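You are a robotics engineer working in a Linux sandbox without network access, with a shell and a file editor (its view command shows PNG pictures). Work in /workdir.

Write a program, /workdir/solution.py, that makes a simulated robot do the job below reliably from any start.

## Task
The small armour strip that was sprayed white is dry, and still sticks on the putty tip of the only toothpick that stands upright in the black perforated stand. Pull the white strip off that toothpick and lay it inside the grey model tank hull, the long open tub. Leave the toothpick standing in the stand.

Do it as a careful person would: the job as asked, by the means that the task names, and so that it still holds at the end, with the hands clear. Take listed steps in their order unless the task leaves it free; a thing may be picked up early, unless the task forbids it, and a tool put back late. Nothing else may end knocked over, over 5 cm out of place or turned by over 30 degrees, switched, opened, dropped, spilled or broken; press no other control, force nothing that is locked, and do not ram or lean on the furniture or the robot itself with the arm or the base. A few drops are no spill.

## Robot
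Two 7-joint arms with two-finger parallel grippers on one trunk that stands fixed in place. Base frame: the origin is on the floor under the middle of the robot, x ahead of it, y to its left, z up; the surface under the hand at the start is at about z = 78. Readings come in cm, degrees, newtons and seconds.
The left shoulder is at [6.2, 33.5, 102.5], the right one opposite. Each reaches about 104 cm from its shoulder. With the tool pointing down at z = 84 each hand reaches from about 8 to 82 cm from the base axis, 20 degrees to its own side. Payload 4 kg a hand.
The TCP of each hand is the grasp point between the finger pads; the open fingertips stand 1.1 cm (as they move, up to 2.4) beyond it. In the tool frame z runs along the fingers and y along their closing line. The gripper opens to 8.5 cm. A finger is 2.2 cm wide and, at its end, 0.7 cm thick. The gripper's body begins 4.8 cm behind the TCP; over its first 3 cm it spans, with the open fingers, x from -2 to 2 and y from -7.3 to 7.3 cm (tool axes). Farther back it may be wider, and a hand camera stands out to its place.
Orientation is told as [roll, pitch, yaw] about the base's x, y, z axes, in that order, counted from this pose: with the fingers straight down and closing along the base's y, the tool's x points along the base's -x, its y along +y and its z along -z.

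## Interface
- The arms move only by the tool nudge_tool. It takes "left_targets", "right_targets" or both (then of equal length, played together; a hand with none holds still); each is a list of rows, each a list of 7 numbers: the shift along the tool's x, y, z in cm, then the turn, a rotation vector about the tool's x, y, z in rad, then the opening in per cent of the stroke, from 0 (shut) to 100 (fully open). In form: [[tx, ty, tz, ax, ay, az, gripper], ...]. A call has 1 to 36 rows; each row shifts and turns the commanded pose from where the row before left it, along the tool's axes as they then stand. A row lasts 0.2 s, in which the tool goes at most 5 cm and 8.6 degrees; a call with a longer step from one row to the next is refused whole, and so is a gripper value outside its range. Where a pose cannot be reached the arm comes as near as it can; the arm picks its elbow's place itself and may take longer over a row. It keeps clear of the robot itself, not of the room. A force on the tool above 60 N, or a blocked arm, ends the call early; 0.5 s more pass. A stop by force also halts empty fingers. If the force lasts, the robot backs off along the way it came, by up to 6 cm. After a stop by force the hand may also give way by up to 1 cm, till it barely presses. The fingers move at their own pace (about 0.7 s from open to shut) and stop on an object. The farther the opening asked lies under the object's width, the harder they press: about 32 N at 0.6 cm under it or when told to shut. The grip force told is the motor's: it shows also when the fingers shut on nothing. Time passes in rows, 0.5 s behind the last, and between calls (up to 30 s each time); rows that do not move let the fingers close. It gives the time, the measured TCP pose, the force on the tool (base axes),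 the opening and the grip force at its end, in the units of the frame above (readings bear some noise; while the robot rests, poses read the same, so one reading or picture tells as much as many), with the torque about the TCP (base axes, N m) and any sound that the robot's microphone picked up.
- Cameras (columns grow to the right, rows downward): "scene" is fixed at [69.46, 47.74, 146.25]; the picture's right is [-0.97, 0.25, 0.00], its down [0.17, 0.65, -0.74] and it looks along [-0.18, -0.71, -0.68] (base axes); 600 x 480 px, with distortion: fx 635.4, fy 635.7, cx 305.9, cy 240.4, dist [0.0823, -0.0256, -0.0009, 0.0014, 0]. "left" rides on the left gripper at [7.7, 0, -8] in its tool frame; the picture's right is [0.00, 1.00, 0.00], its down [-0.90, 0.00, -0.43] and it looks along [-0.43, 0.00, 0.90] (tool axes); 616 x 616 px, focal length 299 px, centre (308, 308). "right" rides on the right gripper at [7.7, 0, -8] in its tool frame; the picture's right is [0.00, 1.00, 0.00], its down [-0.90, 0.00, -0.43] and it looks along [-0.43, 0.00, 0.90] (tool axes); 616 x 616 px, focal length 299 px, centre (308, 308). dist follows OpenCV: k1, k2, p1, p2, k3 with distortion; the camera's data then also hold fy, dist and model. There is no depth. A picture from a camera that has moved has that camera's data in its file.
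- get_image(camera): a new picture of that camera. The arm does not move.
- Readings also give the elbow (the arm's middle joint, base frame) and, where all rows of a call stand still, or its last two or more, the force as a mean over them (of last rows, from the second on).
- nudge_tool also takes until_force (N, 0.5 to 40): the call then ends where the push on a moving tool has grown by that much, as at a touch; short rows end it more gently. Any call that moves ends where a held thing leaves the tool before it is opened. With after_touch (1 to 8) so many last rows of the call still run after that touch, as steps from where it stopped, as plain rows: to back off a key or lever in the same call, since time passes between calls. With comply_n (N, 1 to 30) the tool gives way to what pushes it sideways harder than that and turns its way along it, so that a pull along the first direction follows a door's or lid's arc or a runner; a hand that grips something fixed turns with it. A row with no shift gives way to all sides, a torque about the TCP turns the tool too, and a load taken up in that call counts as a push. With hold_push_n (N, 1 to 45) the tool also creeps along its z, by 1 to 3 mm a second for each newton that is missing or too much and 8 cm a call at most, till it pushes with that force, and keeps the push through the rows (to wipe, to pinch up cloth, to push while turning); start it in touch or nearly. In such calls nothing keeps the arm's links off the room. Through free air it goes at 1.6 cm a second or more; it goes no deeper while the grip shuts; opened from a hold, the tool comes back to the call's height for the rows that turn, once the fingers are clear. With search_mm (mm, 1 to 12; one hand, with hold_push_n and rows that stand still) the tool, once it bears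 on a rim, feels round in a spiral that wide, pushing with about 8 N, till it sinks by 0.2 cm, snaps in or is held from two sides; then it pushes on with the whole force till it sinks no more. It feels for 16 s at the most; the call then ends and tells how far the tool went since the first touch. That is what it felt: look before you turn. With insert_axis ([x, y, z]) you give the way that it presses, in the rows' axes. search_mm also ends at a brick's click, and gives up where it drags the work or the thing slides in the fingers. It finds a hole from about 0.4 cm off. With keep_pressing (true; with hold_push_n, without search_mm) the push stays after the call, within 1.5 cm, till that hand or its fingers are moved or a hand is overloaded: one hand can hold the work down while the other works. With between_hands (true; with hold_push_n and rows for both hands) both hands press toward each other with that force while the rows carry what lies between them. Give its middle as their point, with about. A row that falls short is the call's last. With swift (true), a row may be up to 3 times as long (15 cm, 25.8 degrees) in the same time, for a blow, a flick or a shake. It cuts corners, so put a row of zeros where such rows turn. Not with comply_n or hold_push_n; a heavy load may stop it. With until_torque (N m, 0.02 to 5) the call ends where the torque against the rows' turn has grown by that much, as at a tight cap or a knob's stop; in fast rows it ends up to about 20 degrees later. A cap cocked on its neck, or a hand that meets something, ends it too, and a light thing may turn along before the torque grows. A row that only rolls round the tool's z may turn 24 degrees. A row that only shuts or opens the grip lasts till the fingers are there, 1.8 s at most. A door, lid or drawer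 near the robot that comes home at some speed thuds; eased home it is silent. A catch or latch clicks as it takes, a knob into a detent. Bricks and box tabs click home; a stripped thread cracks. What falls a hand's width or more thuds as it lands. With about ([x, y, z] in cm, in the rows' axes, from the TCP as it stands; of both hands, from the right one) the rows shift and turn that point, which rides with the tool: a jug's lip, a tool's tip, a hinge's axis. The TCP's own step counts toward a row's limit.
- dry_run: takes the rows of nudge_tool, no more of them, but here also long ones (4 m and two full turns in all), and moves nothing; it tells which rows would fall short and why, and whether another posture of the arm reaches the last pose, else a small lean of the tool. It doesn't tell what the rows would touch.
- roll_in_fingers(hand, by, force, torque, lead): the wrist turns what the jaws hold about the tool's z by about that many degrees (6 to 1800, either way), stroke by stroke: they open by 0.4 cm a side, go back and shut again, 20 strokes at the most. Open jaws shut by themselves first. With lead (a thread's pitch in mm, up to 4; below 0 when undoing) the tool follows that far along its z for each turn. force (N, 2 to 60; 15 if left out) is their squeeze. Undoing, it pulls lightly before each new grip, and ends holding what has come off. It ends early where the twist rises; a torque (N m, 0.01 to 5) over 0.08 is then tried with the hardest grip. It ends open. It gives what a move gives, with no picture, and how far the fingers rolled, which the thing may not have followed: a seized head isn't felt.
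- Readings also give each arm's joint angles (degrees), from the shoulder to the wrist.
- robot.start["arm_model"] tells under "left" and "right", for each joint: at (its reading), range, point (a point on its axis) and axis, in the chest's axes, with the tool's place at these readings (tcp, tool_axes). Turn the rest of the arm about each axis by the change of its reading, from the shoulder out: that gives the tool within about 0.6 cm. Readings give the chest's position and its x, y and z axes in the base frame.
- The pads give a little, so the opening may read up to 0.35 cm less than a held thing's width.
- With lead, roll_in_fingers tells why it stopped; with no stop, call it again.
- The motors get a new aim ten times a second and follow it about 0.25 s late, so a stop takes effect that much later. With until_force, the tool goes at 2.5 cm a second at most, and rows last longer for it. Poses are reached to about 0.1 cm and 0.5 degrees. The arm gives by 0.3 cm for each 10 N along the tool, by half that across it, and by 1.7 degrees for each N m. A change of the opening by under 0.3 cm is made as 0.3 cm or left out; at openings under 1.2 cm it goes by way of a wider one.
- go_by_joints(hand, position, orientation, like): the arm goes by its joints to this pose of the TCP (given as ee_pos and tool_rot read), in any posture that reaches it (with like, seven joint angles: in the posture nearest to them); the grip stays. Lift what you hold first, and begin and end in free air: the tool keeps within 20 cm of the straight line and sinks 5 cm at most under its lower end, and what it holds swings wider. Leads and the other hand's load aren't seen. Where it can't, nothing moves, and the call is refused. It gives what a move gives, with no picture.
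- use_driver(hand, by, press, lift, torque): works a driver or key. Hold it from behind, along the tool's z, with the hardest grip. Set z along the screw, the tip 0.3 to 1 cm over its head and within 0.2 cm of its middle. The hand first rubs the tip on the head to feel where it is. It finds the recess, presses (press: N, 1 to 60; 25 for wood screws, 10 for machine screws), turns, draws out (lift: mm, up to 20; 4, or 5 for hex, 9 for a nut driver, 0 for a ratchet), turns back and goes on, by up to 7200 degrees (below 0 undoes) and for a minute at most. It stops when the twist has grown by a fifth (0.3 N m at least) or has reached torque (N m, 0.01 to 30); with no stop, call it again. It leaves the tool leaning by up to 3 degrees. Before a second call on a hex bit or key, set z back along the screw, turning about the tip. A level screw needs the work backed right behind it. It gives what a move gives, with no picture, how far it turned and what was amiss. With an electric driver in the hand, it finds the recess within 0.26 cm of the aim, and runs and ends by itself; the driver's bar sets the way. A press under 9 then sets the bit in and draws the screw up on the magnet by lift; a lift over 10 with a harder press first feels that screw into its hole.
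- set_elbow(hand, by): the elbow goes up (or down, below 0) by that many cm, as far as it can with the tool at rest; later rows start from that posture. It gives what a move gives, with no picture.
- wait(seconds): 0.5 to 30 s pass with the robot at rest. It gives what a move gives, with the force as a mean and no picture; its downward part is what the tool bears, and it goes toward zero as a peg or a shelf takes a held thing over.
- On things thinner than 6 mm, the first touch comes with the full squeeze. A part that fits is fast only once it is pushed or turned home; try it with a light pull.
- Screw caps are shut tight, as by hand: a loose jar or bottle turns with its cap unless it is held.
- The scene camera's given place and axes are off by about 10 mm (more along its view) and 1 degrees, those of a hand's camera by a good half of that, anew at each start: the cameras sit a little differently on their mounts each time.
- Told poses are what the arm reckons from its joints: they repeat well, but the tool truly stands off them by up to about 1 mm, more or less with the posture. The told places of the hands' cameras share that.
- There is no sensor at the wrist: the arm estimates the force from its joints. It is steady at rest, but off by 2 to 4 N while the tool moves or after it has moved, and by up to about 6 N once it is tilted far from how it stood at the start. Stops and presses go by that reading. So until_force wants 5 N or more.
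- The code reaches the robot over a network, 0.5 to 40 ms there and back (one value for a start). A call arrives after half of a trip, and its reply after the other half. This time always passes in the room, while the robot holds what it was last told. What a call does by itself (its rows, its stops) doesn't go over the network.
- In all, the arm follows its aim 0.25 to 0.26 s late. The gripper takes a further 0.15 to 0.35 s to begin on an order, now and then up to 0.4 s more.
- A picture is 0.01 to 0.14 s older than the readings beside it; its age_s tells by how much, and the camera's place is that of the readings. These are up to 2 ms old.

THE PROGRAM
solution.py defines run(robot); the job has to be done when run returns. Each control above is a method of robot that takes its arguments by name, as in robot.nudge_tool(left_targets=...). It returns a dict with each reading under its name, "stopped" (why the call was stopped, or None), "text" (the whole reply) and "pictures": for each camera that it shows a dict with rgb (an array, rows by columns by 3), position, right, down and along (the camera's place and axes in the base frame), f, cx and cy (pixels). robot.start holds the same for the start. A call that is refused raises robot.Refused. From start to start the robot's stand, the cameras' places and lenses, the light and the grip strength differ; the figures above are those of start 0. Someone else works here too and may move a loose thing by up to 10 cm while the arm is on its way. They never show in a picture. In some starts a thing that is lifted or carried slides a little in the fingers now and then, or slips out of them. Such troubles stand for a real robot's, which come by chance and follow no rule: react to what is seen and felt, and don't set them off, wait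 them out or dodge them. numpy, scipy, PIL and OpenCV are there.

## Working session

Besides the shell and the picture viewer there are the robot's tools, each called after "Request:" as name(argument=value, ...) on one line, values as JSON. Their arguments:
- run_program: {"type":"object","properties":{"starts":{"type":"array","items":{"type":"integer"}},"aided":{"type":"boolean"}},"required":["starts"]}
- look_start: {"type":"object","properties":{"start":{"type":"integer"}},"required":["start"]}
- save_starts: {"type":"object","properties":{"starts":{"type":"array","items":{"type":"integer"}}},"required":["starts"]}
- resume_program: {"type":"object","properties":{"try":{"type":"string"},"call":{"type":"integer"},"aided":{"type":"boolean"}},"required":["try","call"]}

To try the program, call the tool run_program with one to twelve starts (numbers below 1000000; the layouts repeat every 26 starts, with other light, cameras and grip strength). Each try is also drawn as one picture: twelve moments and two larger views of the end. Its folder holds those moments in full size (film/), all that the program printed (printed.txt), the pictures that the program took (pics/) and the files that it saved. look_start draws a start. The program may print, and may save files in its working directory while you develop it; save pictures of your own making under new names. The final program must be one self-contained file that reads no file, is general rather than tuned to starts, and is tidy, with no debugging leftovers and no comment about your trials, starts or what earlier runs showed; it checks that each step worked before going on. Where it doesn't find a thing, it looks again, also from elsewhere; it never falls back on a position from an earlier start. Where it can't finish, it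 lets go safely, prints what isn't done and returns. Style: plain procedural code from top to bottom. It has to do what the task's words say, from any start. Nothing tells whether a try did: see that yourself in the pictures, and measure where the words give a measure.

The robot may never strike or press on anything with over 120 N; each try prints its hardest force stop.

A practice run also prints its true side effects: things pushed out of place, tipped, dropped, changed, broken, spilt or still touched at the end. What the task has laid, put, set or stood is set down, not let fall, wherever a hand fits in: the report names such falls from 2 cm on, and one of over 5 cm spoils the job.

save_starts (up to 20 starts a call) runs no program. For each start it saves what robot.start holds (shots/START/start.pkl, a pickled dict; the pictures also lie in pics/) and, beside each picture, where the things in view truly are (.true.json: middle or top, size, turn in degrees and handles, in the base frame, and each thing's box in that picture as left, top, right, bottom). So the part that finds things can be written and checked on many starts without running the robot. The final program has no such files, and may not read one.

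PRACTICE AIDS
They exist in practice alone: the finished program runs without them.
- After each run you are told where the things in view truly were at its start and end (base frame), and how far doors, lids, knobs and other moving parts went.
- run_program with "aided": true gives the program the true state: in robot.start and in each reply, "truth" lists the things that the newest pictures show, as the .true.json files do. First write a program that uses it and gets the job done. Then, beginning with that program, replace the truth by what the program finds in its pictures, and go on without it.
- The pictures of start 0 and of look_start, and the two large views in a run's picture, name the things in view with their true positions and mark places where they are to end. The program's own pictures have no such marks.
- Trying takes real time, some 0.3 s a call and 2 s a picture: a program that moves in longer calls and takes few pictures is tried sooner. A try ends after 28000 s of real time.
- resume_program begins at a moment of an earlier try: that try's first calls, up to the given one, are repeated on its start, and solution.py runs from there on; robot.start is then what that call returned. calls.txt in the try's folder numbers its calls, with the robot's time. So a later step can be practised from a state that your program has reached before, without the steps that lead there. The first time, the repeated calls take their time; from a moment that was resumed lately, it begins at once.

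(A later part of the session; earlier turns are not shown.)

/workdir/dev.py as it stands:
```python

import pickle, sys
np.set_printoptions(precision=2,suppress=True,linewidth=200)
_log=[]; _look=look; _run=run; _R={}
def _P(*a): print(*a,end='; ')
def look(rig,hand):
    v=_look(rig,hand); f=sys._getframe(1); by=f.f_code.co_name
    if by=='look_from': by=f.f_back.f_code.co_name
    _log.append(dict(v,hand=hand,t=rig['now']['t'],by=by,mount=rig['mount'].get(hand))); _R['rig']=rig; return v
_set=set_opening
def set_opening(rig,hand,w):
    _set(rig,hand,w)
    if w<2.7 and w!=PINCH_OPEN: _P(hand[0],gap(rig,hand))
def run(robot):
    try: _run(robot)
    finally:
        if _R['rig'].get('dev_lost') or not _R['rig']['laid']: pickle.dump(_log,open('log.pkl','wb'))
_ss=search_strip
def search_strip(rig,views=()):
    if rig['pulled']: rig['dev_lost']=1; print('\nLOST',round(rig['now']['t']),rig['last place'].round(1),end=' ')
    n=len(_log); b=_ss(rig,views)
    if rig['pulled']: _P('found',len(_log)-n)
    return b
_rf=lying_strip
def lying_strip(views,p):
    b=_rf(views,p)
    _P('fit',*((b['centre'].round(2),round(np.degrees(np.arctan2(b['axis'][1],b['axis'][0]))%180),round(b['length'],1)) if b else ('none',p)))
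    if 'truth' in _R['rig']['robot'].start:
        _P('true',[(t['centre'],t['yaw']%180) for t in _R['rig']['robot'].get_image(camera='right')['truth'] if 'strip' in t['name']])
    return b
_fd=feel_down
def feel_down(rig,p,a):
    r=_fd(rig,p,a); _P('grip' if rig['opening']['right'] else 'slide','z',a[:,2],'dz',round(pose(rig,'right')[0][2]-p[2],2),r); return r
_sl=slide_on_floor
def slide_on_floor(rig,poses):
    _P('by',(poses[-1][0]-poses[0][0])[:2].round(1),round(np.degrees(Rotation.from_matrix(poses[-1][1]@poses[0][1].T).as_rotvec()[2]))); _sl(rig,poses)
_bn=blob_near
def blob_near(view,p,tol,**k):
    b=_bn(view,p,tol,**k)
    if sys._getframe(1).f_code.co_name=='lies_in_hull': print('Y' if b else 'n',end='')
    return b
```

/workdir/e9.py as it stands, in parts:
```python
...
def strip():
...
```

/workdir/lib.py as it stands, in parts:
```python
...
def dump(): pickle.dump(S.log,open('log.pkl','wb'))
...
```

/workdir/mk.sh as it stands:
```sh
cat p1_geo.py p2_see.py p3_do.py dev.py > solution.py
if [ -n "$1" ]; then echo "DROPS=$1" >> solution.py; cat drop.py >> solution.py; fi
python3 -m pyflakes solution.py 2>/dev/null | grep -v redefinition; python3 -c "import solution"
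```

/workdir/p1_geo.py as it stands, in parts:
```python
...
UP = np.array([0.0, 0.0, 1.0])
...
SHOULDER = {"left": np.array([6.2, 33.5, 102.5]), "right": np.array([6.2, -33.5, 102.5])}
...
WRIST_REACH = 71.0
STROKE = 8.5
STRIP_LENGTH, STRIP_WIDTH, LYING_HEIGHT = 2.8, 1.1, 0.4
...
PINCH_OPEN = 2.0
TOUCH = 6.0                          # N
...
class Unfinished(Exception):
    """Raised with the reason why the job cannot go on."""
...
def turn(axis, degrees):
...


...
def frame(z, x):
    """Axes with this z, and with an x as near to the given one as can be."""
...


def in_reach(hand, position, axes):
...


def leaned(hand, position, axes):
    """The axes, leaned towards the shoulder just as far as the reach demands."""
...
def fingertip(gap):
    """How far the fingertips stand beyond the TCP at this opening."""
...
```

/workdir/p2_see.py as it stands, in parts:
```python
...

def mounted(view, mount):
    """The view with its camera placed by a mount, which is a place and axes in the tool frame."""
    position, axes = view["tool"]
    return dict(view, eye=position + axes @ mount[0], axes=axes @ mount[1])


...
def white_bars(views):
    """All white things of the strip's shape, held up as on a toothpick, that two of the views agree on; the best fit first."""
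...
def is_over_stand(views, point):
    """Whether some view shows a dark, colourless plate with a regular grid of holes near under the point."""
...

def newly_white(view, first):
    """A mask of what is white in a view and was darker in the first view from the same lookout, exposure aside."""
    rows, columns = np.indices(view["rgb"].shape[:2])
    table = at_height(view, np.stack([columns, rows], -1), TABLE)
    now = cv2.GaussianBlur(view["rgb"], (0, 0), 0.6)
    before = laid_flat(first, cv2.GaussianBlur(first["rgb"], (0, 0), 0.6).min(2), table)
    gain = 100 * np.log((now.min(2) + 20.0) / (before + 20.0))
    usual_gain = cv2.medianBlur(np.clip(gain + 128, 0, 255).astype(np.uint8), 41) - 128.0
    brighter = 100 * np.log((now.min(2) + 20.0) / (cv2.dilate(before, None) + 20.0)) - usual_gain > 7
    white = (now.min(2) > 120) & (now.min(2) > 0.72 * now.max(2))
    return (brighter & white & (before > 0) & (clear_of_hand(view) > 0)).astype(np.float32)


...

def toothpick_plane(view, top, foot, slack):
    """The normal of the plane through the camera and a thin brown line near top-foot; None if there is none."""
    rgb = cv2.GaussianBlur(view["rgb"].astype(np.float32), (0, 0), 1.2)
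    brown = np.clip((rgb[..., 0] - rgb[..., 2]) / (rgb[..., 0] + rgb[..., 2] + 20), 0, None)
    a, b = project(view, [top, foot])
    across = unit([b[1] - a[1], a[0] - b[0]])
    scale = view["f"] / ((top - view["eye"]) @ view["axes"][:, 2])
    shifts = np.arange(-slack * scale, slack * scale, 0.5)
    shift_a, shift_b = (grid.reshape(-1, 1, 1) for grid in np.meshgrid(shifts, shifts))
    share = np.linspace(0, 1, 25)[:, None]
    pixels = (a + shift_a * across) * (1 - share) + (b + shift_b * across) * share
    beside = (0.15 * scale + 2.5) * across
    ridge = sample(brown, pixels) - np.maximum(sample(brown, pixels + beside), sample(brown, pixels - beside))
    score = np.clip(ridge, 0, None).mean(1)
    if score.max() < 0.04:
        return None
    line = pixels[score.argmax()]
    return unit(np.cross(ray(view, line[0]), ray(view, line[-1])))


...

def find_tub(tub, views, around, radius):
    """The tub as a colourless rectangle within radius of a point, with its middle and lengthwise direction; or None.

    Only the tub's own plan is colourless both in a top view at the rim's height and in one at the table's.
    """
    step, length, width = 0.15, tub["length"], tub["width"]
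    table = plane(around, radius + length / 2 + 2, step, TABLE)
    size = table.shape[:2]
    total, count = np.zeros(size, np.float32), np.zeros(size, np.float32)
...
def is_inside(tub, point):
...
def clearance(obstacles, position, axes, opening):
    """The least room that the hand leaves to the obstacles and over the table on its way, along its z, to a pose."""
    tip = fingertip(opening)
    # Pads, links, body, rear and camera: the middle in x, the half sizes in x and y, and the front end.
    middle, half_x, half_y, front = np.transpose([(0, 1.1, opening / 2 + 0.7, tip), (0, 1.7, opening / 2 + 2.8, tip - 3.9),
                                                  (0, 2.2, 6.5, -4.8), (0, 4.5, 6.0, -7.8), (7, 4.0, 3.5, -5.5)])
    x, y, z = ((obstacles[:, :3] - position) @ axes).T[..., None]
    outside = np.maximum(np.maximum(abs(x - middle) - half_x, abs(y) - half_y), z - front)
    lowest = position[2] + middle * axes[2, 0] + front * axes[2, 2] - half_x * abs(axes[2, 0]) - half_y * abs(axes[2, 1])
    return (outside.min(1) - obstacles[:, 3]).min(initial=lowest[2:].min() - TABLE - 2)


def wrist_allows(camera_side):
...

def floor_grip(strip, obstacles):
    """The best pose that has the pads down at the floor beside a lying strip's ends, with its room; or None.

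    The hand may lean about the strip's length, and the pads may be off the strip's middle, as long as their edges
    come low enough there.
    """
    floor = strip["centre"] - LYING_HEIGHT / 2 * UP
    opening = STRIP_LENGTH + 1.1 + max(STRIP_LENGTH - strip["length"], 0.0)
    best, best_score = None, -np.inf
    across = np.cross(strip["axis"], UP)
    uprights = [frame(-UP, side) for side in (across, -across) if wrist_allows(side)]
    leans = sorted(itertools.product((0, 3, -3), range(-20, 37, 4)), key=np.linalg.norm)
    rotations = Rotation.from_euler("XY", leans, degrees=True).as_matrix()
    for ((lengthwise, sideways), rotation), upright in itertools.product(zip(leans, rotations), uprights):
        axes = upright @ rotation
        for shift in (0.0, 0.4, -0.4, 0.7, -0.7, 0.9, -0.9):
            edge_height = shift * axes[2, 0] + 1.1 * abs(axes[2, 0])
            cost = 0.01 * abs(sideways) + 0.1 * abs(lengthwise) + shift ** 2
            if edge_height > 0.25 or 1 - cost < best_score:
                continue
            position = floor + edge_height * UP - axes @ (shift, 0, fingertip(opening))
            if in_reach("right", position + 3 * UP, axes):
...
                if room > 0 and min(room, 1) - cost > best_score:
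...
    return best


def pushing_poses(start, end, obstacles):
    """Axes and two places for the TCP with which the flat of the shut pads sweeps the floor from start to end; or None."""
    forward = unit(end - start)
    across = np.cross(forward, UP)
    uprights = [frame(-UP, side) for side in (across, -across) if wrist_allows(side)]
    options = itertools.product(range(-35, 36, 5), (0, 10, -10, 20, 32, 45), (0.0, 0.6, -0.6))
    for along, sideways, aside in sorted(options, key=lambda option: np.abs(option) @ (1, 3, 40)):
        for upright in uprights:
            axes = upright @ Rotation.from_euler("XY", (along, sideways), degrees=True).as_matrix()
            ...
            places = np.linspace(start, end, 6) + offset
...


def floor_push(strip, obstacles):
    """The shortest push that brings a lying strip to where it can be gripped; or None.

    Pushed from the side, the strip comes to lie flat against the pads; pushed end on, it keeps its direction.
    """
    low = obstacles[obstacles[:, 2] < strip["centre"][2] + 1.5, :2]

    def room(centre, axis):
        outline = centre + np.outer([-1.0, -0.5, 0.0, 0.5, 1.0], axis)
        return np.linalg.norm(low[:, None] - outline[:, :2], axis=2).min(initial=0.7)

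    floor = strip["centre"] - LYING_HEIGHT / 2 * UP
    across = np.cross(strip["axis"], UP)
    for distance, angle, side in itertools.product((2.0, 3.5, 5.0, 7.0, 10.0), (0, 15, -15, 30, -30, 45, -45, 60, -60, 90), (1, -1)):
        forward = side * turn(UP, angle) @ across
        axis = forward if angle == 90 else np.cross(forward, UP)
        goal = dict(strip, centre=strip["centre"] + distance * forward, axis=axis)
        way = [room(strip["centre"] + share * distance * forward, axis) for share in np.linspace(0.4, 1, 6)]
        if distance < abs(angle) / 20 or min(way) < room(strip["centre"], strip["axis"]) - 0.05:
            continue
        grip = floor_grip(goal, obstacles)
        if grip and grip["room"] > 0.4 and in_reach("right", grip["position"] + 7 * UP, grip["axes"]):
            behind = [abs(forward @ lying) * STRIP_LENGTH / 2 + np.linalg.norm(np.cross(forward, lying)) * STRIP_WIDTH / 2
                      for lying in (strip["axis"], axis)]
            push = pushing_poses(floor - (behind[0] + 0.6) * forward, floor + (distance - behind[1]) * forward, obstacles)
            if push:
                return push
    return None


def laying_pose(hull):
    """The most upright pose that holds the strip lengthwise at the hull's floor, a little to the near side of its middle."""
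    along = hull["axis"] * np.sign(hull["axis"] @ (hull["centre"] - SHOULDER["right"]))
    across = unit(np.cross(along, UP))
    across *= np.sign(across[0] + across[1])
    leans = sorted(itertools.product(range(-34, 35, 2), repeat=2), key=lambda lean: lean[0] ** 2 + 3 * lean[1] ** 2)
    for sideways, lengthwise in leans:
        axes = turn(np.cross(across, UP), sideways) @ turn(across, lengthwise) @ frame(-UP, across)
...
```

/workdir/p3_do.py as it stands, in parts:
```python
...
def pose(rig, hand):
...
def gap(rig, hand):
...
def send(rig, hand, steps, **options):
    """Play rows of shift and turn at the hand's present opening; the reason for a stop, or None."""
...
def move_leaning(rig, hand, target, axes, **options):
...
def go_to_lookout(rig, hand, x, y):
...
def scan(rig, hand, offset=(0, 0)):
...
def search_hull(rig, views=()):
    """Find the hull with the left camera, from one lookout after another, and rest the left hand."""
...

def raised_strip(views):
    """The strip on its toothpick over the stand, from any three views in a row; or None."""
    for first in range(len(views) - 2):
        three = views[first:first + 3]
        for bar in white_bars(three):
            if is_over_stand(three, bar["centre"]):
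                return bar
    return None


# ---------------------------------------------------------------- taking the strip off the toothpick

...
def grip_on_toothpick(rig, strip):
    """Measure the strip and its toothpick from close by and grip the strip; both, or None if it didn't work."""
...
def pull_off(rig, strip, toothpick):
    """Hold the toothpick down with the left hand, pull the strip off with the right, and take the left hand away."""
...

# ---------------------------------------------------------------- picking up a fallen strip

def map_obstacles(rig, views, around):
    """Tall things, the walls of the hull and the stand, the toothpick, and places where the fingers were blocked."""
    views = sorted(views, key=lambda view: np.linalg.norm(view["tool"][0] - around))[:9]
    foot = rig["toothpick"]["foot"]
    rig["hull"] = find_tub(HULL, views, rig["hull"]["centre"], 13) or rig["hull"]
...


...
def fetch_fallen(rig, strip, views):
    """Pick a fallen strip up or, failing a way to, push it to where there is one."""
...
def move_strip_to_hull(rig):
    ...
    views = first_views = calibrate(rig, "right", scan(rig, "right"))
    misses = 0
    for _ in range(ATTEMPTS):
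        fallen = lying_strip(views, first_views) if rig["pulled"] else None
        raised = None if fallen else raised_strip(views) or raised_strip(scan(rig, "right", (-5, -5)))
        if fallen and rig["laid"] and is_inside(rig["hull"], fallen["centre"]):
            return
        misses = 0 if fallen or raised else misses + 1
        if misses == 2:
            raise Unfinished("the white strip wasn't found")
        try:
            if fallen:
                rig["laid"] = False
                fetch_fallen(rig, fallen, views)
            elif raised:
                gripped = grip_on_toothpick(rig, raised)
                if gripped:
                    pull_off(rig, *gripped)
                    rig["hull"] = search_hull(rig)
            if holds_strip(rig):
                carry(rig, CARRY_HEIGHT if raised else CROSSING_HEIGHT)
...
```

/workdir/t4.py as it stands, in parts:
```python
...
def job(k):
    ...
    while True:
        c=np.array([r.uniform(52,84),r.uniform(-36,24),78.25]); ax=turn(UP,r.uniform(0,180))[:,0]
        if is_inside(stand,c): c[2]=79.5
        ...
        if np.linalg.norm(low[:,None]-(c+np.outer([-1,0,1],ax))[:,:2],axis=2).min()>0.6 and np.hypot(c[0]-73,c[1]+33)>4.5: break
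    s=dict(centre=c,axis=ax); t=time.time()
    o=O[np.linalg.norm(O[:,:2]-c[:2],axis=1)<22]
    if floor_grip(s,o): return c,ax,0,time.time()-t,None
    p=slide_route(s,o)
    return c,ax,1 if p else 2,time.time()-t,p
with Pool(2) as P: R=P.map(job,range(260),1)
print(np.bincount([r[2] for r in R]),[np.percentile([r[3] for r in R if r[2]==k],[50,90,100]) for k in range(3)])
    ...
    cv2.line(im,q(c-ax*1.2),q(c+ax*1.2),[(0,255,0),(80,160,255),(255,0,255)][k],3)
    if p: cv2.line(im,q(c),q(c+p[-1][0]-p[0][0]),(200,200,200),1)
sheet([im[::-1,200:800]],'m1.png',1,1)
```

```bash
cd /workdir && python3 - <<'EOF'
s=open('p3_do.py').read()
i=s.index("def raised_strip("); j=s.index("# ---------------------------------------------------------------- taking the strip off")
s=s[:i]+s[j:]
s=s.replace('''        fallen = lying_strip(views, first_views) if rig["pulled"] else None
        raised = None if fallen else raised_strip(views) or raised_strip(scan(rig, "right", (-5, -5)))
        if fallen and rig["laid"] and is_inside(rig["hull"], fallen["centre"]):
            return
        misses = 0 if fallen or raised else misses + 1
        if misses == 2:
            raise Unfinished("the white strip wasn't found")
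        try:
            if fallen:
                rig["laid"] = False
                fetch_fallen(rig, fallen, views)
            elif raised:
                gripped = grip_on_toothpick(rig, raised)
                if gripped:
                    pull_off(rig, *gripped)
                    rig["hull"] = search_hull(rig)
''','''        raised, fallen = search_strip(rig, views, first_views)
        if fallen and rig["laid"] and is_inside(rig["hull"], fallen["centre"]):
            return
        rig["laid"] = False
        try:
            if fallen:
                fetch_fallen(rig, fallen, views)
            else:
                take_off_toothpick(rig, raised)
''').replace("    misses = 0\n","")
s=s.replace('''# ---------------------------------------------------------------- taking the strip off''','''def search_strip(rig, views, first_views):
    """The strip on its toothpick and the fallen strip, of which one is None; looks again, also from elsewhere."""
    for offset in (None, (-5, -5), (0, 0)):
        views = views if offset is None else scan(rig, "right", offset)
        raised = raised_strip(views)
        fallen = lying_strip(views, first_views) if rig["pulled"] and not raised and offset != (-5, -5) else None
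        if raised or fallen:
            return raised, fallen
    raise Unfinished("the white strip wasn't found")


# ---------------------------------------------------------------- taking the strip off''')
s=s.replace('''# ---------------------------------------------------------------- picking up a fallen strip''','''def take_off_toothpick(rig, strip):
    gripped = grip_on_toothpick(rig, strip)
    if gripped:
        pull_off(rig, *gripped)
        rig["hull"] = search_hull(rig)


# ---------------------------------------------------------------- picking up a fallen strip''')
s=s.replace('''    views = sorted(views, key=lambda view: np.linalg.norm(view["tool"][0] - around))[:9]
''','''    views = nearest(views, around, 9)
''')
open('p3_do.py','w').write(s)
s=open('p2_see.py').read()
s=s.replace('''def toothpick_plane(''','''def raised_strip(views):
    """The strip on its toothpick over the stand, found in any three views in a row and measured in the nearest; or None."""
    for three in zip(views, views[1:], views[2:]):
        for bar in white_bars(three):
            if is_over_stand(three, bar["centre"]):
                closer = white_bars(nearest(views, bar["centre"], 3))
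                return next((other for other in closer if np.linalg.norm(other["centre"] - bar["centre"]) < 1.5), bar)
    return None


def toothpick_plane(''')
a=s[s.index("def newly_white("):s.index("def raised_strip(")]
s=s.replace(a,'').replace("def find_tub(",a+"def find_tub(")
s=s.replace('''def mounted(''','''def nearest(views, point, count):
    return sorted(views, key=lambda view: np.linalg.norm(view["tool"][0] - point))[:count]


def mounted(''')
open('p2_see.py','w').write(s)
open('dev.py','w').write('''

import pickle, sys
np.set_printoptions(precision=2,suppress=True,linewidth=200)
_log=[]; _look=look; _run=run; _R={}
def _P(*a): print(*a,end='; ')
def look(rig,hand):
    v=_look(rig,hand); f=sys._getframe(1)
    while f.f_code.co_name in('look_from','<listcomp>'): f=f.f_back
    _log.append(dict(v,hand=hand,t=rig['now']['t'],by=f.f_code.co_name,mount=rig['mount'].get(hand))); _R['rig']=rig; return v
_set=set_opening
def set_opening(rig,hand,w):
    _set(rig,hand,w)
    if w<2.7 and w!=PINCH_OPEN: _P(hand[0],gap(rig,hand))
def run(robot):
    try: _run(robot)
    finally:
        if _R['rig'].get('dev_lost') or not _R['rig']['laid']: pickle.dump(_log,open('log.pkl','wb'))
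_rf=lying_strip
def lying_strip(views,first):
    b=_rf(views,first); rig=_R['rig']; rig['dev_lost']=1; print('\\nt',round(rig['now']['t']),end=' ')
    _P(*((b['centre'].round(1),round(np.degrees(np.arctan2(b['axis'][1],b['axis'][0]))%180),round(float(b['length']),1)) if b else ('none',)))
    if 'truth' in rig['robot'].start:
        _P('true',[(t['centre'],t['yaw']%180) for t in rig['robot'].get_image(camera='right')['truth'] if 'strip' in t['name']])
    return b
_fd=feel_down
def feel_down(rig,p,a):
    r=_fd(rig,p,a); _P('grip' if rig['opening']['right'] else 'push',a[:2,2],'dz',round(pose(rig,'right')[0][2]-p[2],2),r); return r
_sl=push_on_floor
def push_on_floor(rig,push):
    _P('by',(push['end']-push['start'])[:2].round(1)); _sl(rig,push)
_mv=move
def move(rig,hand,*a,**k):
    try: return _mv(rig,hand,*a,**k)
    except Slipped: _P('SLIP',pose(rig,'right')[0].round()); raise
_bn=blob_near
def blob_near(view,p,tol):
    b=_bn(view,p,tol)
    if sys._getframe(1).f_code.co_name=='lies_in_hull': print('Y' if b else 'n',end='')
    return b
''')
t=open('t4.py').read()
t=t.replace("s=dict(centre=c,axis=ax)","s=dict(centre=c,axis=ax,length=2.8)").replace("slide_route","floor_push").replace("p[-1][0]-p[0][0]","p['end']-p['start']").replace("r.uniform(52,84),r.uniform(-36,24)","r.uniform(60,82),r.uniform(-30,22)")
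open('t4.py','w').write(t)
EOF
export OMP_NUM_THREADS=1 OPENBLAS_NUM_THREADS=1; time timeout 560 python3 t4.py;  bash mk.sh "[(76,8,84,90),(76,-14,85,-5),(73.5,10,85,90),(69,-8,84,40)]"
```

```text
[109  63  88] [array([0.  , 0.02, 0.04]), array([0.13, 0.6 , 2.69]), array([0.54, 2.23, 3.45])]
real	0m51.912s
user	1m39.654s
sys	0m0.228s
```

View /workdir/m1.png

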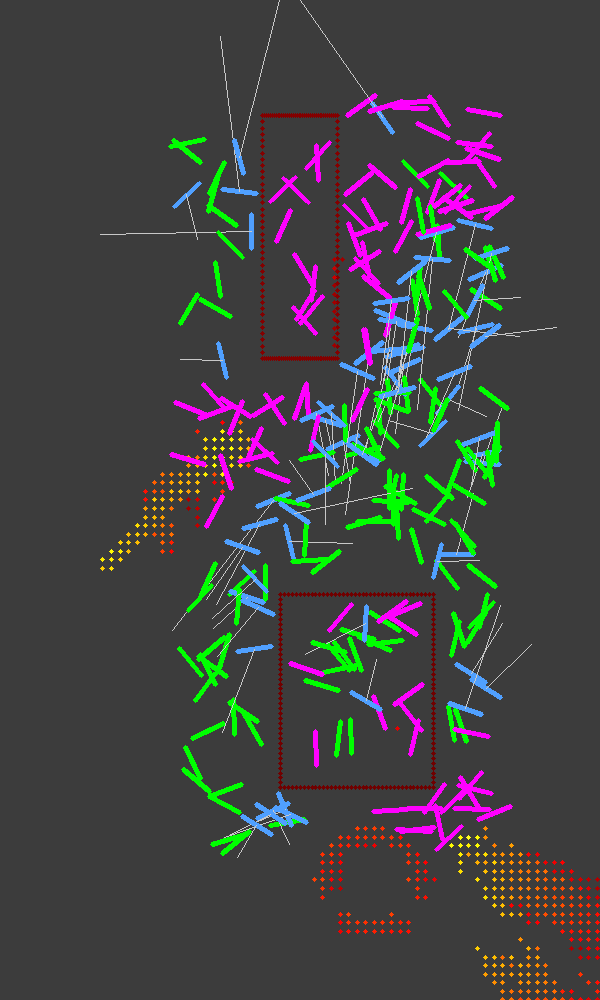

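```bash
cd /workdir && python3 - <<'EOF'
s=open('p2_see.py').read()
s=s.replace('''    # Pads, links, body, rear and camera: the middle in x, the half sizes in x and y, and the front end.
    middle, half_x, half_y, front = np.transpose([(0, 1.1, opening / 2 + 0.7, tip), (0, 1.7, opening / 2 + 2.8, tip - 3.9),
                                                  (0, 2.2, 6.5, -4.8), (0, 4.5, 6.0, -7.8), (7, 4.0, 3.5, -5.5)])
''','''    # Pads, links, knuckles, body and camera: the middle in x, the half sizes in x and y, and the front end.
    middle, half_x, half_y, front = np.transpose([
        (0, 1.1, opening / 2 + 0.7, tip), (0, 1.7, opening / 2 + 3.0, tip - 4.0), (0, 2.0, opening / 4 + 4.7, -4.0),
        (0, 2.0, 6.6, -5.5), (0, 4.5, 4.5, -7.8), (7, 4.0, 3.5, -5.5)])
''').replace("itertools.product((0, 3, -3), range(-20, 37, 4))","itertools.product((0, 3, -3, 5, -5), range(-20, 37, 4))")
i=s.index("def floor_push("); j=s.index("def laying_pose(")
s=s[:i]+'''def floor_push(strip, obstacles):
    """A short push that brings a lying strip to where it can be gripped, else one towards free space and easy reach; or None.

    Pushed from the side, the strip comes to lie flat against the pads; pushed end on, it keeps its direction.
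    """
    centre = strip["centre"]
    low = obstacles[obstacles[:, 2] < centre[2] + 1.5, :2]

    def room(middle, axis):
        outline = middle + np.outer([-1.0, -0.5, 0.0, 0.5, 1.0], axis)
        return np.linalg.norm(low[:, None] - outline[:, :2], axis=2).min(initial=0.7)

    def merit(middle):
        stretch = max(np.linalg.norm(middle - SHOULDER["right"]) - WRIST_REACH, 0.0)
        return np.linalg.norm(obstacles[:, :2] - middle[:2], axis=1).min(initial=6.0) - 0.5 * stretch

    def rear(forward, axis):
        return abs(forward @ axis) * STRIP_LENGTH / 2 + np.linalg.norm(np.cross(forward, axis)) * STRIP_WIDTH / 2

    sweeps = []
    for distance, angle, side in itertools.product((1.5, 2.5, 4.0, 6.0, 9.0), (*range(-60, 61, 15), 90), (1, -1)):
        forward = side * turn(UP, angle) @ np.cross(strip["axis"], UP)
        goal, axis = centre + distance * forward, forward if angle == 90 else np.cross(forward, UP)
        way = np.linspace(centre + forward, goal, 8)
        if distance < abs(angle) % 90 / 25 or min(room(middle, axis) for middle in way) < room(centre, strip["axis"]) - 0.05:
            continue
        grip = floor_grip(dict(strip, centre=goal, axis=axis), obstacles)
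        gain = merit(goal) - merit(centre)
        if grip or gain > 0.2:
            rank = distance / 2 - gain - (10 + 10 * grip["score"] if grip else 0)
            sweeps.append((rank, centre - (rear(forward, strip["axis"]) + 0.5) * forward, goal - rear(forward, axis) * forward))
    pushes = (pushing_poses(start - LYING_HEIGHT / 2 * UP, end - LYING_HEIGHT / 2 * UP, obstacles)
              for _, start, end in sorted(sweeps, key=lambda sweep: sweep[0]))
    return next(filter(None, pushes), None)


'''+s[j:]
s=s.replace('''    best, best_score = None, -np.inf
    across''','''    best = dict(score=-np.inf)
    across''').replace("1 - cost < best_score","1 - cost < best[\"score\"]").replace('''min(room, 1) - cost > best_score:
                    best, best_score = dict(position=position, axes=axes, opening=opening, room=room), min(room, 1) - cost
    return best
''','''min(room, 1) - cost > best["score"]:
                    best = dict(position=position, axes=axes, opening=opening, score=min(room, 1) - cost)
    return best if "axes" in best else None
''').replace("lying strip's ends, with its room; or None.","lying strip's ends; or None.")
s=s.replace("(0, 10, -10, 20, 32, 45), (0.0, 0.6, -0.6))","(0, 10, -10, 20, 32, 45), (0.0, 0.5, -0.5, 1.0, -1.0))")
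open('p2_see.py','w').write(s)
EOF
export OMP_NUM_THREADS=1 OPENBLAS_NUM_THREADS=1; time timeout 560 python3 t4.py;  bash mk.sh "[(76,8,84,90),(76,-14,85,-5),(73.5,10,85,90),(69,-8,84,40)]"
```

```text
[121  96  43] [array([0.  , 0.03, 0.06]), array([0.89, 3.2 , 5.18]), array([ 3.45,  9.51, 10.81])]
real	2m48.762s
user	5m30.688s
sys	0m0.204s
```

Request:
run_program(starts=[0], aided=true)

```text
start 0: the program ran to its end; ended at 456 s after 335 calls; force stops 0; side effects: none; picture: runs/032_start0/film.png
truly, at the start (base frame, cm): toothpick with putty middle [74.5, -21.9, 81.3], turned -10.0 degrees; airbrush needle stop middle [54.5, -10.5, 93.9], turned to 0.0 degrees (shut 0.0, open 270.0); airbrush trigger middle [60.5, -4.7, 92.0], turned to -0.0 degrees (shut 0.0, open 22.0); airbrush middle [59.1, -5.5, 90.8], turned -134.0 degrees; braided air hose middle [57.3, -33.0, 79.9]; model stowage box middle [56.0, 20.0, 79.0], turned -80.0 degrees; airbrush cup lid middle [63.0, -22.5, 78.5], turned -90.0 degrees; airbrush holder middle [57.7, -8.6, 85.2], turned -90.0 degrees; toothpick with putty middle [64.9, 1.1, 78.3], turned 59.0 degrees; long side armour plate middle [55.3, 26.9, 78.2], turned -84.0 degrees; painted armour strip middle [73.4, -21.6, 84.3], turned -10.0 degrees; model tank hull middle [68.0, 12.4, 79.6], turned -90.0 degrees; mixing cup middle [64.0, 23.5, 80.0], turned -90.0 degrees; small bent armour plate middle [67.4, -0.9, 78.5], turned 59.0 degrees; spray-out pot middle [73.0, -33.0, 82.3], turned -90.0 degrees; perforated parts stand middle [72.0, -19.4, 79.2], turned -90.0 degrees
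truly, at the end (base frame, cm): toothpick with putty middle [74.5, -21.8, 81.3], turned -14.0 degrees; airbrush trigger middle [60.5, -4.7, 92.0], turned to -0.0 degrees (shut 0.0, open 22.0); airbrush middle [59.1, -5.5, 90.8], turned -134.0 degrees; paint jar cap middle [72.0, 24.5, 82.6], turned -98.0 degrees; model tank hull middle [68.0, 12.4, 79.6], turned -90.0 degrees; mixing cup middle [64.0, 23.5, 80.0], turned -90.0 degrees; paint jar middle [72.0, 24.5, 80.5], turned -98.0 degrees; paint jar cap middle [73.2, 30.3, 82.6], turned -86.0 degrees; model stowage box middle [56.0, 20.0, 79.0], turned -80.0 degrees; airbrush needle stop middle [54.5, -10.5, 93.9], turned to 0.0 degrees (shut 0.0, open 270.0); toothpick with putty middle [64.9, 1.1, 78.3], turned 59.0 degrees; mixing cup middle [63.0, 29.5, 80.0], turned -90.0 degrees; paint jar middle [73.2, 30.3, 80.5], turned -86.0 degrees; small bent armour plate middle [67.4, -0.9, 78.5], turned 59.0 degrees; paint jar cap middle [72.0, 36.1, 82.6], turned -74.0 degrees; long side armour plate middle [55.3, 26.9, 78.2], turned -84.0 degrees
truly, parts that move: airbrush needle stop turns from 0 (shut) to 270 (open) degrees: 0 at the start, 0 to 0 on the way, 0 at the end; airbrush trigger turns from 0 (shut) to 22 (open) degrees: -0 at the start, -0 to -0 on the way, -0 at the end; pressure knob turns from 0 (shut) to 300 (open) degrees: 150 at the start, 150 to 150 on the way, 150 at the end; shaker cup slides from 0 (shut) to 4 (open) mm: -0 at the start, -0 to -0 on the way, -0 at the end; compressor switch turns from -12 (shut) to 12 (open) degrees: 12 at the start, 12 to 12 on the way, 12 at the end; turntable platter turns from 0 (shut) to 360 (open) degrees: 0 at the start, 0 to 0 on the way, 0 at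 the end; extractor switch turns from -12 (shut) to 12 (open) degrees: -12 at the start, -12 to -12 on the way, -12 at the end
r 2.77; l 0.18; 
t 134 [76.   6.9 78.4] 90 2.6; true [([76.5, 6.7, 78.2], 90.0)]; grip [0.34 0.08] dz 0.05 True; r 2.44; 
t 194 [76.1  7.3 78.4] 90 2.6; true [([76.6, 7.1, 78.2], 89.0)]; by [-3.2 -0.9]; push [0.14 0.59] dz -0.24 True; 
t 253 [75.3  7.3 78.3] 90 2.6; true [([75.4, 7.1, 78.2], 89.0)]; by [ 0.  -9.5]; push [0.17 0.42] dz -0.23 True; 
t 316 [76.1  4.1 78.2] 100 2.6; true [([76.2, 4.0, 78.2], 100.0)]; by [3.  0.5]; push [0.06 0.73] dz 0.03 True; 
t 380 [77.5  4.4 78.2] 105 2.6; true [([77.6, 4.3, 78.2], 102.0)]; grip [0.33 0.09] dz 0.05 True; r 2.66; 
t 446 [ 75.5 -14.1  79.3] 127 2.8; true []; Not done: the strip isn't laid in the hull; it fell to [ 75. -14.  79.], where the hand can't get at it.
```

```bash
cd /workdir && tail -4 runs/032_start0/calls.txt && cat > x6.py <<'EOF'

np.set_printoptions(precision=2,suppress=True,linewidth=200)
def truth(rig):
    t=[t for t in rig['robot'].get_image(camera='right')['truth'] if 'strip' in t['name'] or 'parts stand' in t['name']]
    s=[k for k in t if 'strip' in k['name']][0]
    return dict(centre=np.array(s['centre']),yaw=s['yaw']%180,tilt=s.get('tilt'),stand=[k['centre'] for k in t if 'stand' in k['name']])
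def run(robot):
    rig={"robot":robot,"now":robot.wait(seconds=0.5),"opening":{"left":STROKE,"right":0.0},"mount":{}}
    F=lambda:np.array(rig['now']['right_contact_force']).round(1)
    go_to_lookout(rig,'right',70,-14); s=truth(rig); print(s)
    for mode,shift in (('hold',(-2,-2)),('deep',(-2,0)),('hold',(2.5,0)),('deep',(-2,-1))):
        ax=turn(UP,s['yaw'])[:,0]; ax=ax if wrist_allows(ax) else -ax
        a=leaned('right',s['centre']+2.6*UP,frame(-UP,ax)); p=s['centre']+0.2*UP-2.4*a[:,2]
        move_leaning(rig,'right',p+7*UP,a); move(rig,'right',p+2*UP,a); f0=F()
        move(rig,'right',p-0.9*UP,a,step=0.3,touch=TOUCH); dz=pose(rig,'right')[0][2]-p[2]; print(mode,shift,a[:,2],'dz',round(dz,2),f0,F(),end=' ')
        if mode=='deep':
            send(rig,'right',[[*(a.T@[0,0,-0.15]),0,0,0],np.zeros(6)]); print(F(),end=' ')
        else:
            send(rig,'right',[np.zeros(6)]*5,hold_push_n=4); print(F(),end=' ')
        d=a.T@np.array([*shift,0.])
        st=send(rig,'right',[[*d/10,0,0,0]]*10,**({'hold_push_n':4} if mode=='hold' else {})); print(st or '',round(pose(rig,'right')[0][2]-p[2],2),F(),end=' ')
        move_leaning(rig,'right',pose(rig,'right')[0]+7*UP,a); n=truth(rig); print('\n  ->',n['centre']-s['centre'],round(n['yaw']-s['yaw']),n['tilt'],n['stand']); s=n
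EOF
cat p1_geo.py p2_see.py p3_do.py x6.py > solution.py
```

```text
332 446.3 s nudge_tool
333 446.3 s get_image
334 450.0 s get_image
335 456.4 s nudge_tool
```

Request:
resume_program(try="032_start0", call=333, aided=true)

```text
start 0: the program ran to its end; ended at 490 s after 31 calls; force stops 0; side effects: none; picture: runs/033_start0/film.png
truly, at the start (base frame, cm): toothpick with putty middle [74.5, -21.9, 81.3], turned -10.0 degrees; airbrush needle stop middle [54.5, -10.5, 93.9], turned to 0.0 degrees (shut 0.0, open 270.0); airbrush trigger middle [60.5, -4.7, 92.0], turned to -0.0 degrees (shut 0.0, open 22.0); airbrush middle [59.1, -5.5, 90.8], turned -134.0 degrees; braided air hose middle [57.3, -33.0, 79.9]; model stowage box middle [56.0, 20.0, 79.0], turned -80.0 degrees; airbrush cup lid middle [63.0, -22.5, 78.5], turned -90.0 degrees; airbrush holder middle [57.7, -8.6, 85.2], turned -90.0 degrees; toothpick with putty middle [64.9, 1.1, 78.3], turned 59.0 degrees; long side armour plate middle [55.3, 26.9, 78.2], turned -84.0 degrees; painted armour strip middle [73.4, -21.6, 84.3], turned -10.0 degrees; model tank hull middle [68.0, 12.4, 79.6], turned -90.0 degrees; mixing cup middle [64.0, 23.5, 80.0], turned -90.0 degrees; small bent armour plate middle [67.4, -0.9, 78.5], turned 59.0 degrees; spray-out pot middle [73.0, -33.0, 82.3], turned -90.0 degrees; perforated parts stand middle [72.0, -19.4, 79.2], turned -90.0 degrees
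truly, at the end (base frame, cm): toothpick with putty middle [73.6, -23.1, 81.3], turned -90.0 degrees; painted armour strip middle [71.4, -17.8, 79.4], turned 118.0 degrees; perforated parts stand middle [70.2, -20.7, 79.2], turned -93.0 degrees; airbrush cup lid middle [62.1, -22.6, 78.5], turned -96.0 degrees; spray-out pot middle [73.0, -33.0, 82.3], turned -90.0 degrees; airbrush trigger middle [60.5, -4.7, 92.0], turned to -0.0 degrees (shut 0.0, open 22.0); airbrush middle [59.1, -5.5, 90.8], turned -134.0 degrees; airbrush needle stop middle [54.5, -10.5, 93.9], turned to 0.0 degrees (shut 0.0, open 270.0); airbrush holder middle [57.7, -8.6, 85.2], turned -90.0 degrees; small bent armour plate middle [67.4, -0.9, 78.5], turned 59.0 degrees; cleaner bottle middle [85.0, -33.5, 83.7], turned -82.0 degrees; toothpick with putty middle [64.9, 1.1, 78.3], turned 59.0 degrees; braided air hose middle [57.3, -33.0, 79.9]; turntable platter middle [89.2, -5.5, 79.9], turned to 0.0 degrees (shut 0.0, open 360.0); painting turntable middle [89.2, -5.5, 78.7], turned -90.0 degrees; cement brush middle [90.4, -29.0, 78.5], turned 93.0 degrees
truly, parts that move: airbrush needle stop turns from 0 (shut) to 270 (open) degrees: 0 at the start, 0 to 0 on the way, 0 at the end; airbrush trigger turns from 0 (shut) to 22 (open) degrees: -0 at the start, -0 to -0 on the way, -0 at the end; pressure knob turns from 0 (shut) to 300 (open) degrees: 150 at the start, 150 to 150 on the way, 150 at the end; shaker cup slides from 0 (shut) to 4 (open) mm: -0 at the start, -0 to -0 on the way, -0 at the end; compressor switch turns from -12 (shut) to 12 (open) degrees: 12 at the start, 12 to 12 on the way, 12 at the end; turntable platter turns from 0 (shut) to 360 (open) degrees: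 0 at the start, 0 to 0 on the way, 0 at the end; extractor switch turns from -12 (shut) to 12 (open) degrees: -12 at the start, -12 to -12 on the way, -12 at the end; tweezers leaf turns from 0 (shut) to 5 (open) degrees: -0 at the start, -0 to -0 on the way, -0 at the end
{'centre': array([ 75.5, -14.3,  79.4]), 'yaw': 128.0, 'tilt': 118, 'stand': [[72.0, -19.4, 79.2]]}
hold (-2, -2) [ 0.07  0.02 -1.  ] dz 0.02 [ 0.4 -1.1  0. ] [0.  0.4 2.8] [-0.1  0.2  4.1]  -0.17 [3.4 1.7 4.3] 
  -> [-1.4 -1.3  0.3] 1 106 [[70.8, -20.4, 79.2]]
deep (-2, 0) [ 0.03  0.01 -1.  ] dz -0.62 [0.8 0.2 2.9] [0.5 1.3 6.5] [0.1 1.  8. ]  -0.62 [1.8 2.  6.2] 
  -> [-2.1 -0.7 -0.3] 0 118 [[69.0, -20.6, 79.2]]
hold (2.5, 0) [ 0.  0. -1.] dz -0.33 [-0.3  0.2  1.1] [-0.2  0.4  2.8] [-0.7  0.2  4.9]  -0.33 [-0.1  2.1  4.2] 
  -> [ 1.7 -0.3  0. ] -11 118 [[70.7, -20.5, 79.2]]
deep (-2, -1) [ 0.  0. -1.] dz 0.02 [0.4 1.9 2.1] [3.2 1.3 2.8] [3.2 1.3 4.2]  -0.25 [0.7 0.3 2. ] 
  -> [-2.3 -1.2  0. ] 0 118 [[70.2, -20.7, 79.2]]
```

```bash
cd /workdir && for r in 020 021 022 023; do echo "== $r"; cut -c1-400 runs/${r}_start17/printed.txt | head -8; done; cat x2.py | head -40
```

```text
== 020
0 70.7 [ 67.31 -17.27  91.94] 2.73 16.5 [-0.26 -0.11  1.63] [([67.4, -17.1, 90.3], -102.0, 22)] None
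14 85.1 [ 67.34 -11.32  91.89] 2.23 0.0 [-20.47   0.55   8.34] [([49.1, -11.4, 79.4], -174.0, 49)] stopped in row 1 (right hand): the held thing left the tool; the commanded pose is now the measured one
== 021
slipped early
== 022
[41.6, -22.0, 78.1] -103.0 40
gap 0.0 x axis [0.22 0.97 0.  ]
slipped [ 41.6  -22.04  85.88]
[41.9, -22.0, 78.1] -103.0 40
gap 0.0 x axis [0.22 0.97 0.  ]
0 109.5 [ 41.96 -21.97  87.52] 0.2 0.1 [-0.09  6.08  9.34] [([47.9, -23.4, 78.2], -104.0, 118)] None
1 111.0 [ 41.38 -26.44  87.33] 0.2 0.0 [4.39 5.68 9.14] [([47.9, -23.4, 78.2], -104.0, 118)] None
2 112.5 [ 40.68 -30.87  87.21] 0.2 0.0 [8.87 5.4  9.02] [([47.9, -23.4, 78.2], -104.0, 118)] None
== 023
0 67.4 [ 67.32 -17.26  91.96] 2.75 [ 0.06 -0.04  1.81] [([67.8, -16.3, 90.5], -10.0, 12)] x [-0.01  0.85  0.52] z [ 0.28  0.5  -0.82] None
1 68.5 [68.75 -8.41 92.02] 2.73 [-0.22 -0.01  1.59] [([69.2, -7.8, 90.6], -19.0, 8)] x [-0.01  0.86  0.52] z [ 0.29  0.5  -0.82] None
7 76.4 [70.01 -0.5  92.  ] 2.49 [-19.23  -3.34   2.16] [([67.8, -15.4, 79.4], -51.0, 118)] x [-0.02  0.85  0.52] z [ 0.29  0.5  -0.82] stopped in row 3 (right hand): the held thing left the tool; the commanded pose is now the measured one

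import pickle
def tr(r):
    return [t for t in r.get('truth',[]) if 'strip' in t['name']]
def run(robot):
    rig = {"robot": robot, "now": robot.start, "opening": {"left": STROKE, "right": SQUEEZED}, "mount": {}}
    np.set_printoptions(precision=2,suppress=True,linewidth=200)
    log=[]; last=None
    try:
        p,a=downward_pose(np.array([68.,-3,79.2]),np.array([0,1.,0]))
        move(rig,'right',np.append(p[:2],92),a)
        move(rig,'right',p+2*UP,a)
        move(rig,'right',p-1.2*UP,a,step=0.3,touch=TOUCH)
        move(rig,'right',pose(rig,'right')[0]+0.15*UP)
        set_opening(rig,'right',4.0)
        back_out(rig,'right',4)
        im=robot.get_image(camera='right'); t=tr(im)[0]; print(t); log.append(im['pictures']['right']['rgb'])
        c=np.array(t['centre']); ax=turn(UP,t['yaw'])[:,0]
        along=np.cross(ax,UP)
        across=ax*np.sign(ax[1])
        a=leaned('right',c+6*UP,frame(-UP,across)); p=c+0.6*UP-1.4*a[:,2]
        print(a)
        rig['opening']['right']=2.5
        move(rig,'right',p+3*UP,a)
        move(rig,'right',p-1.2*UP,a,step=0.3,touch=TOUCH)
        move(rig,'right',pose(rig,'right')[0]+0.15*UP)
        set_opening(rig,'right',0.3)
        print(gap(rig,'right'))
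        move(rig,'right',np.array([67.5,-5,90]))
    except Slipped: print('slipped early'); return
    for k in range(60):
        im=robot.get_image(camera='right')
        p,a=pose(rig,'right')
        log.append(im['pictures']['right']['rgb'])
        ts=tr(im)
        rel=a.T@(np.array(ts[0]['centre'])-p) if ts else np.zeros(3)
        if last is None or np.linalg.norm(rel-last)>0.14 or k==59:
            print(k,rig['now']['t'],p,gap(rig,'right'),rig['now']['right_grasp_force'],rel,[(t['centre'],t['yaw'],t['tilt']) for t in ts],rig['now']['stopped']); last=rel
        if gap(rig,'right')<0.35: break
        d=a.T@np.array([0.0,3.0 if (k//3)%2==0 else -3.0,0.0])
```

```bash
cd /workdir && python3 - <<'EOF'
s=open('p2_see.py').read()
i=s.index("def floor_grip("); j=s.index("def pushing_poses(")
s=s[:i]+'''def floor_grip(strip, obstacles):
    """The best pose that has the pads down at the floor beside a lying strip's ends; or None.

    The hand may lean and be a little askew, and the pads may be off the strip's middle, as long as the edges
    of both come low enough there.
    """
    floor = strip["centre"] - LYING_HEIGHT / 2 * UP
    opening = STRIP_LENGTH + 1.1 + max(STRIP_LENGTH - strip["length"], 0.0)
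    across = np.cross(strip["axis"], UP)
    uprights = [frame(-UP, side) for side in (across, -across) if wrist_allows(side)]
    angles = sorted(itertools.product((0, 12, -12), (0, 2, -2, 4, -4), range(-20, 37, 4)), key=np.linalg.norm)
    rotations = Rotation.from_euler("ZXY", angles, degrees=True).as_matrix()
    costs = np.abs(angles) @ (0.025, 0.1, 0.01)
    best = dict(score=-np.inf)
    for (rotation, cost), upright in itertools.product(zip(rotations, costs), uprights):
        axes = upright @ rotation
        if not in_reach("right", floor + 3 * UP - fingertip(opening) * axes[:, 2], axes):
            continue
        for shift in (0.0, 0.4, -0.4, 0.7, -0.7, 0.9, -0.9):
            edge_height = shift * axes[2, 0] + 1.1 * abs(axes[2, 0])
            slope = (STRIP_LENGTH + 0.7) * abs(axes[2, 1])
            if edge_height + slope < 0.3 and 1 - cost - shift ** 2 > best["score"]:
                position = floor + (edge_height + slope / 2) * UP - axes @ (shift, 0, fingertip(opening))
                room = clearance(obstacles, position, axes, opening)
                score = min(room, 1) - cost - shift ** 2
                if room > 0 and score > best["score"]:
                    best = dict(position=position, axes=axes, opening=opening, score=score)
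    return best if "axes" in best else None


'''+s[j:]
open('p2_see.py','w').write(s)
EOF
export OMP_NUM_THREADS=1 OPENBLAS_NUM_THREADS=1; sed -i 's/range(260)/range(120)/' t4.py; time timeout 560 python3 t4.py;  bash mk.sh "[(73.5,10,85,90),(70,-8,84,40),(72,-18,85,-5),(58,-17,86,0),(68,8,86,0)]"
```

```text
[63 34 23] [array([0.01, 0.05, 0.08]), array([0.84, 7.04, 9.28]), array([ 4.39, 12.15, 15.4 ])]
real	1m45.711s
user	3m25.989s
sys	0m0.293s
```

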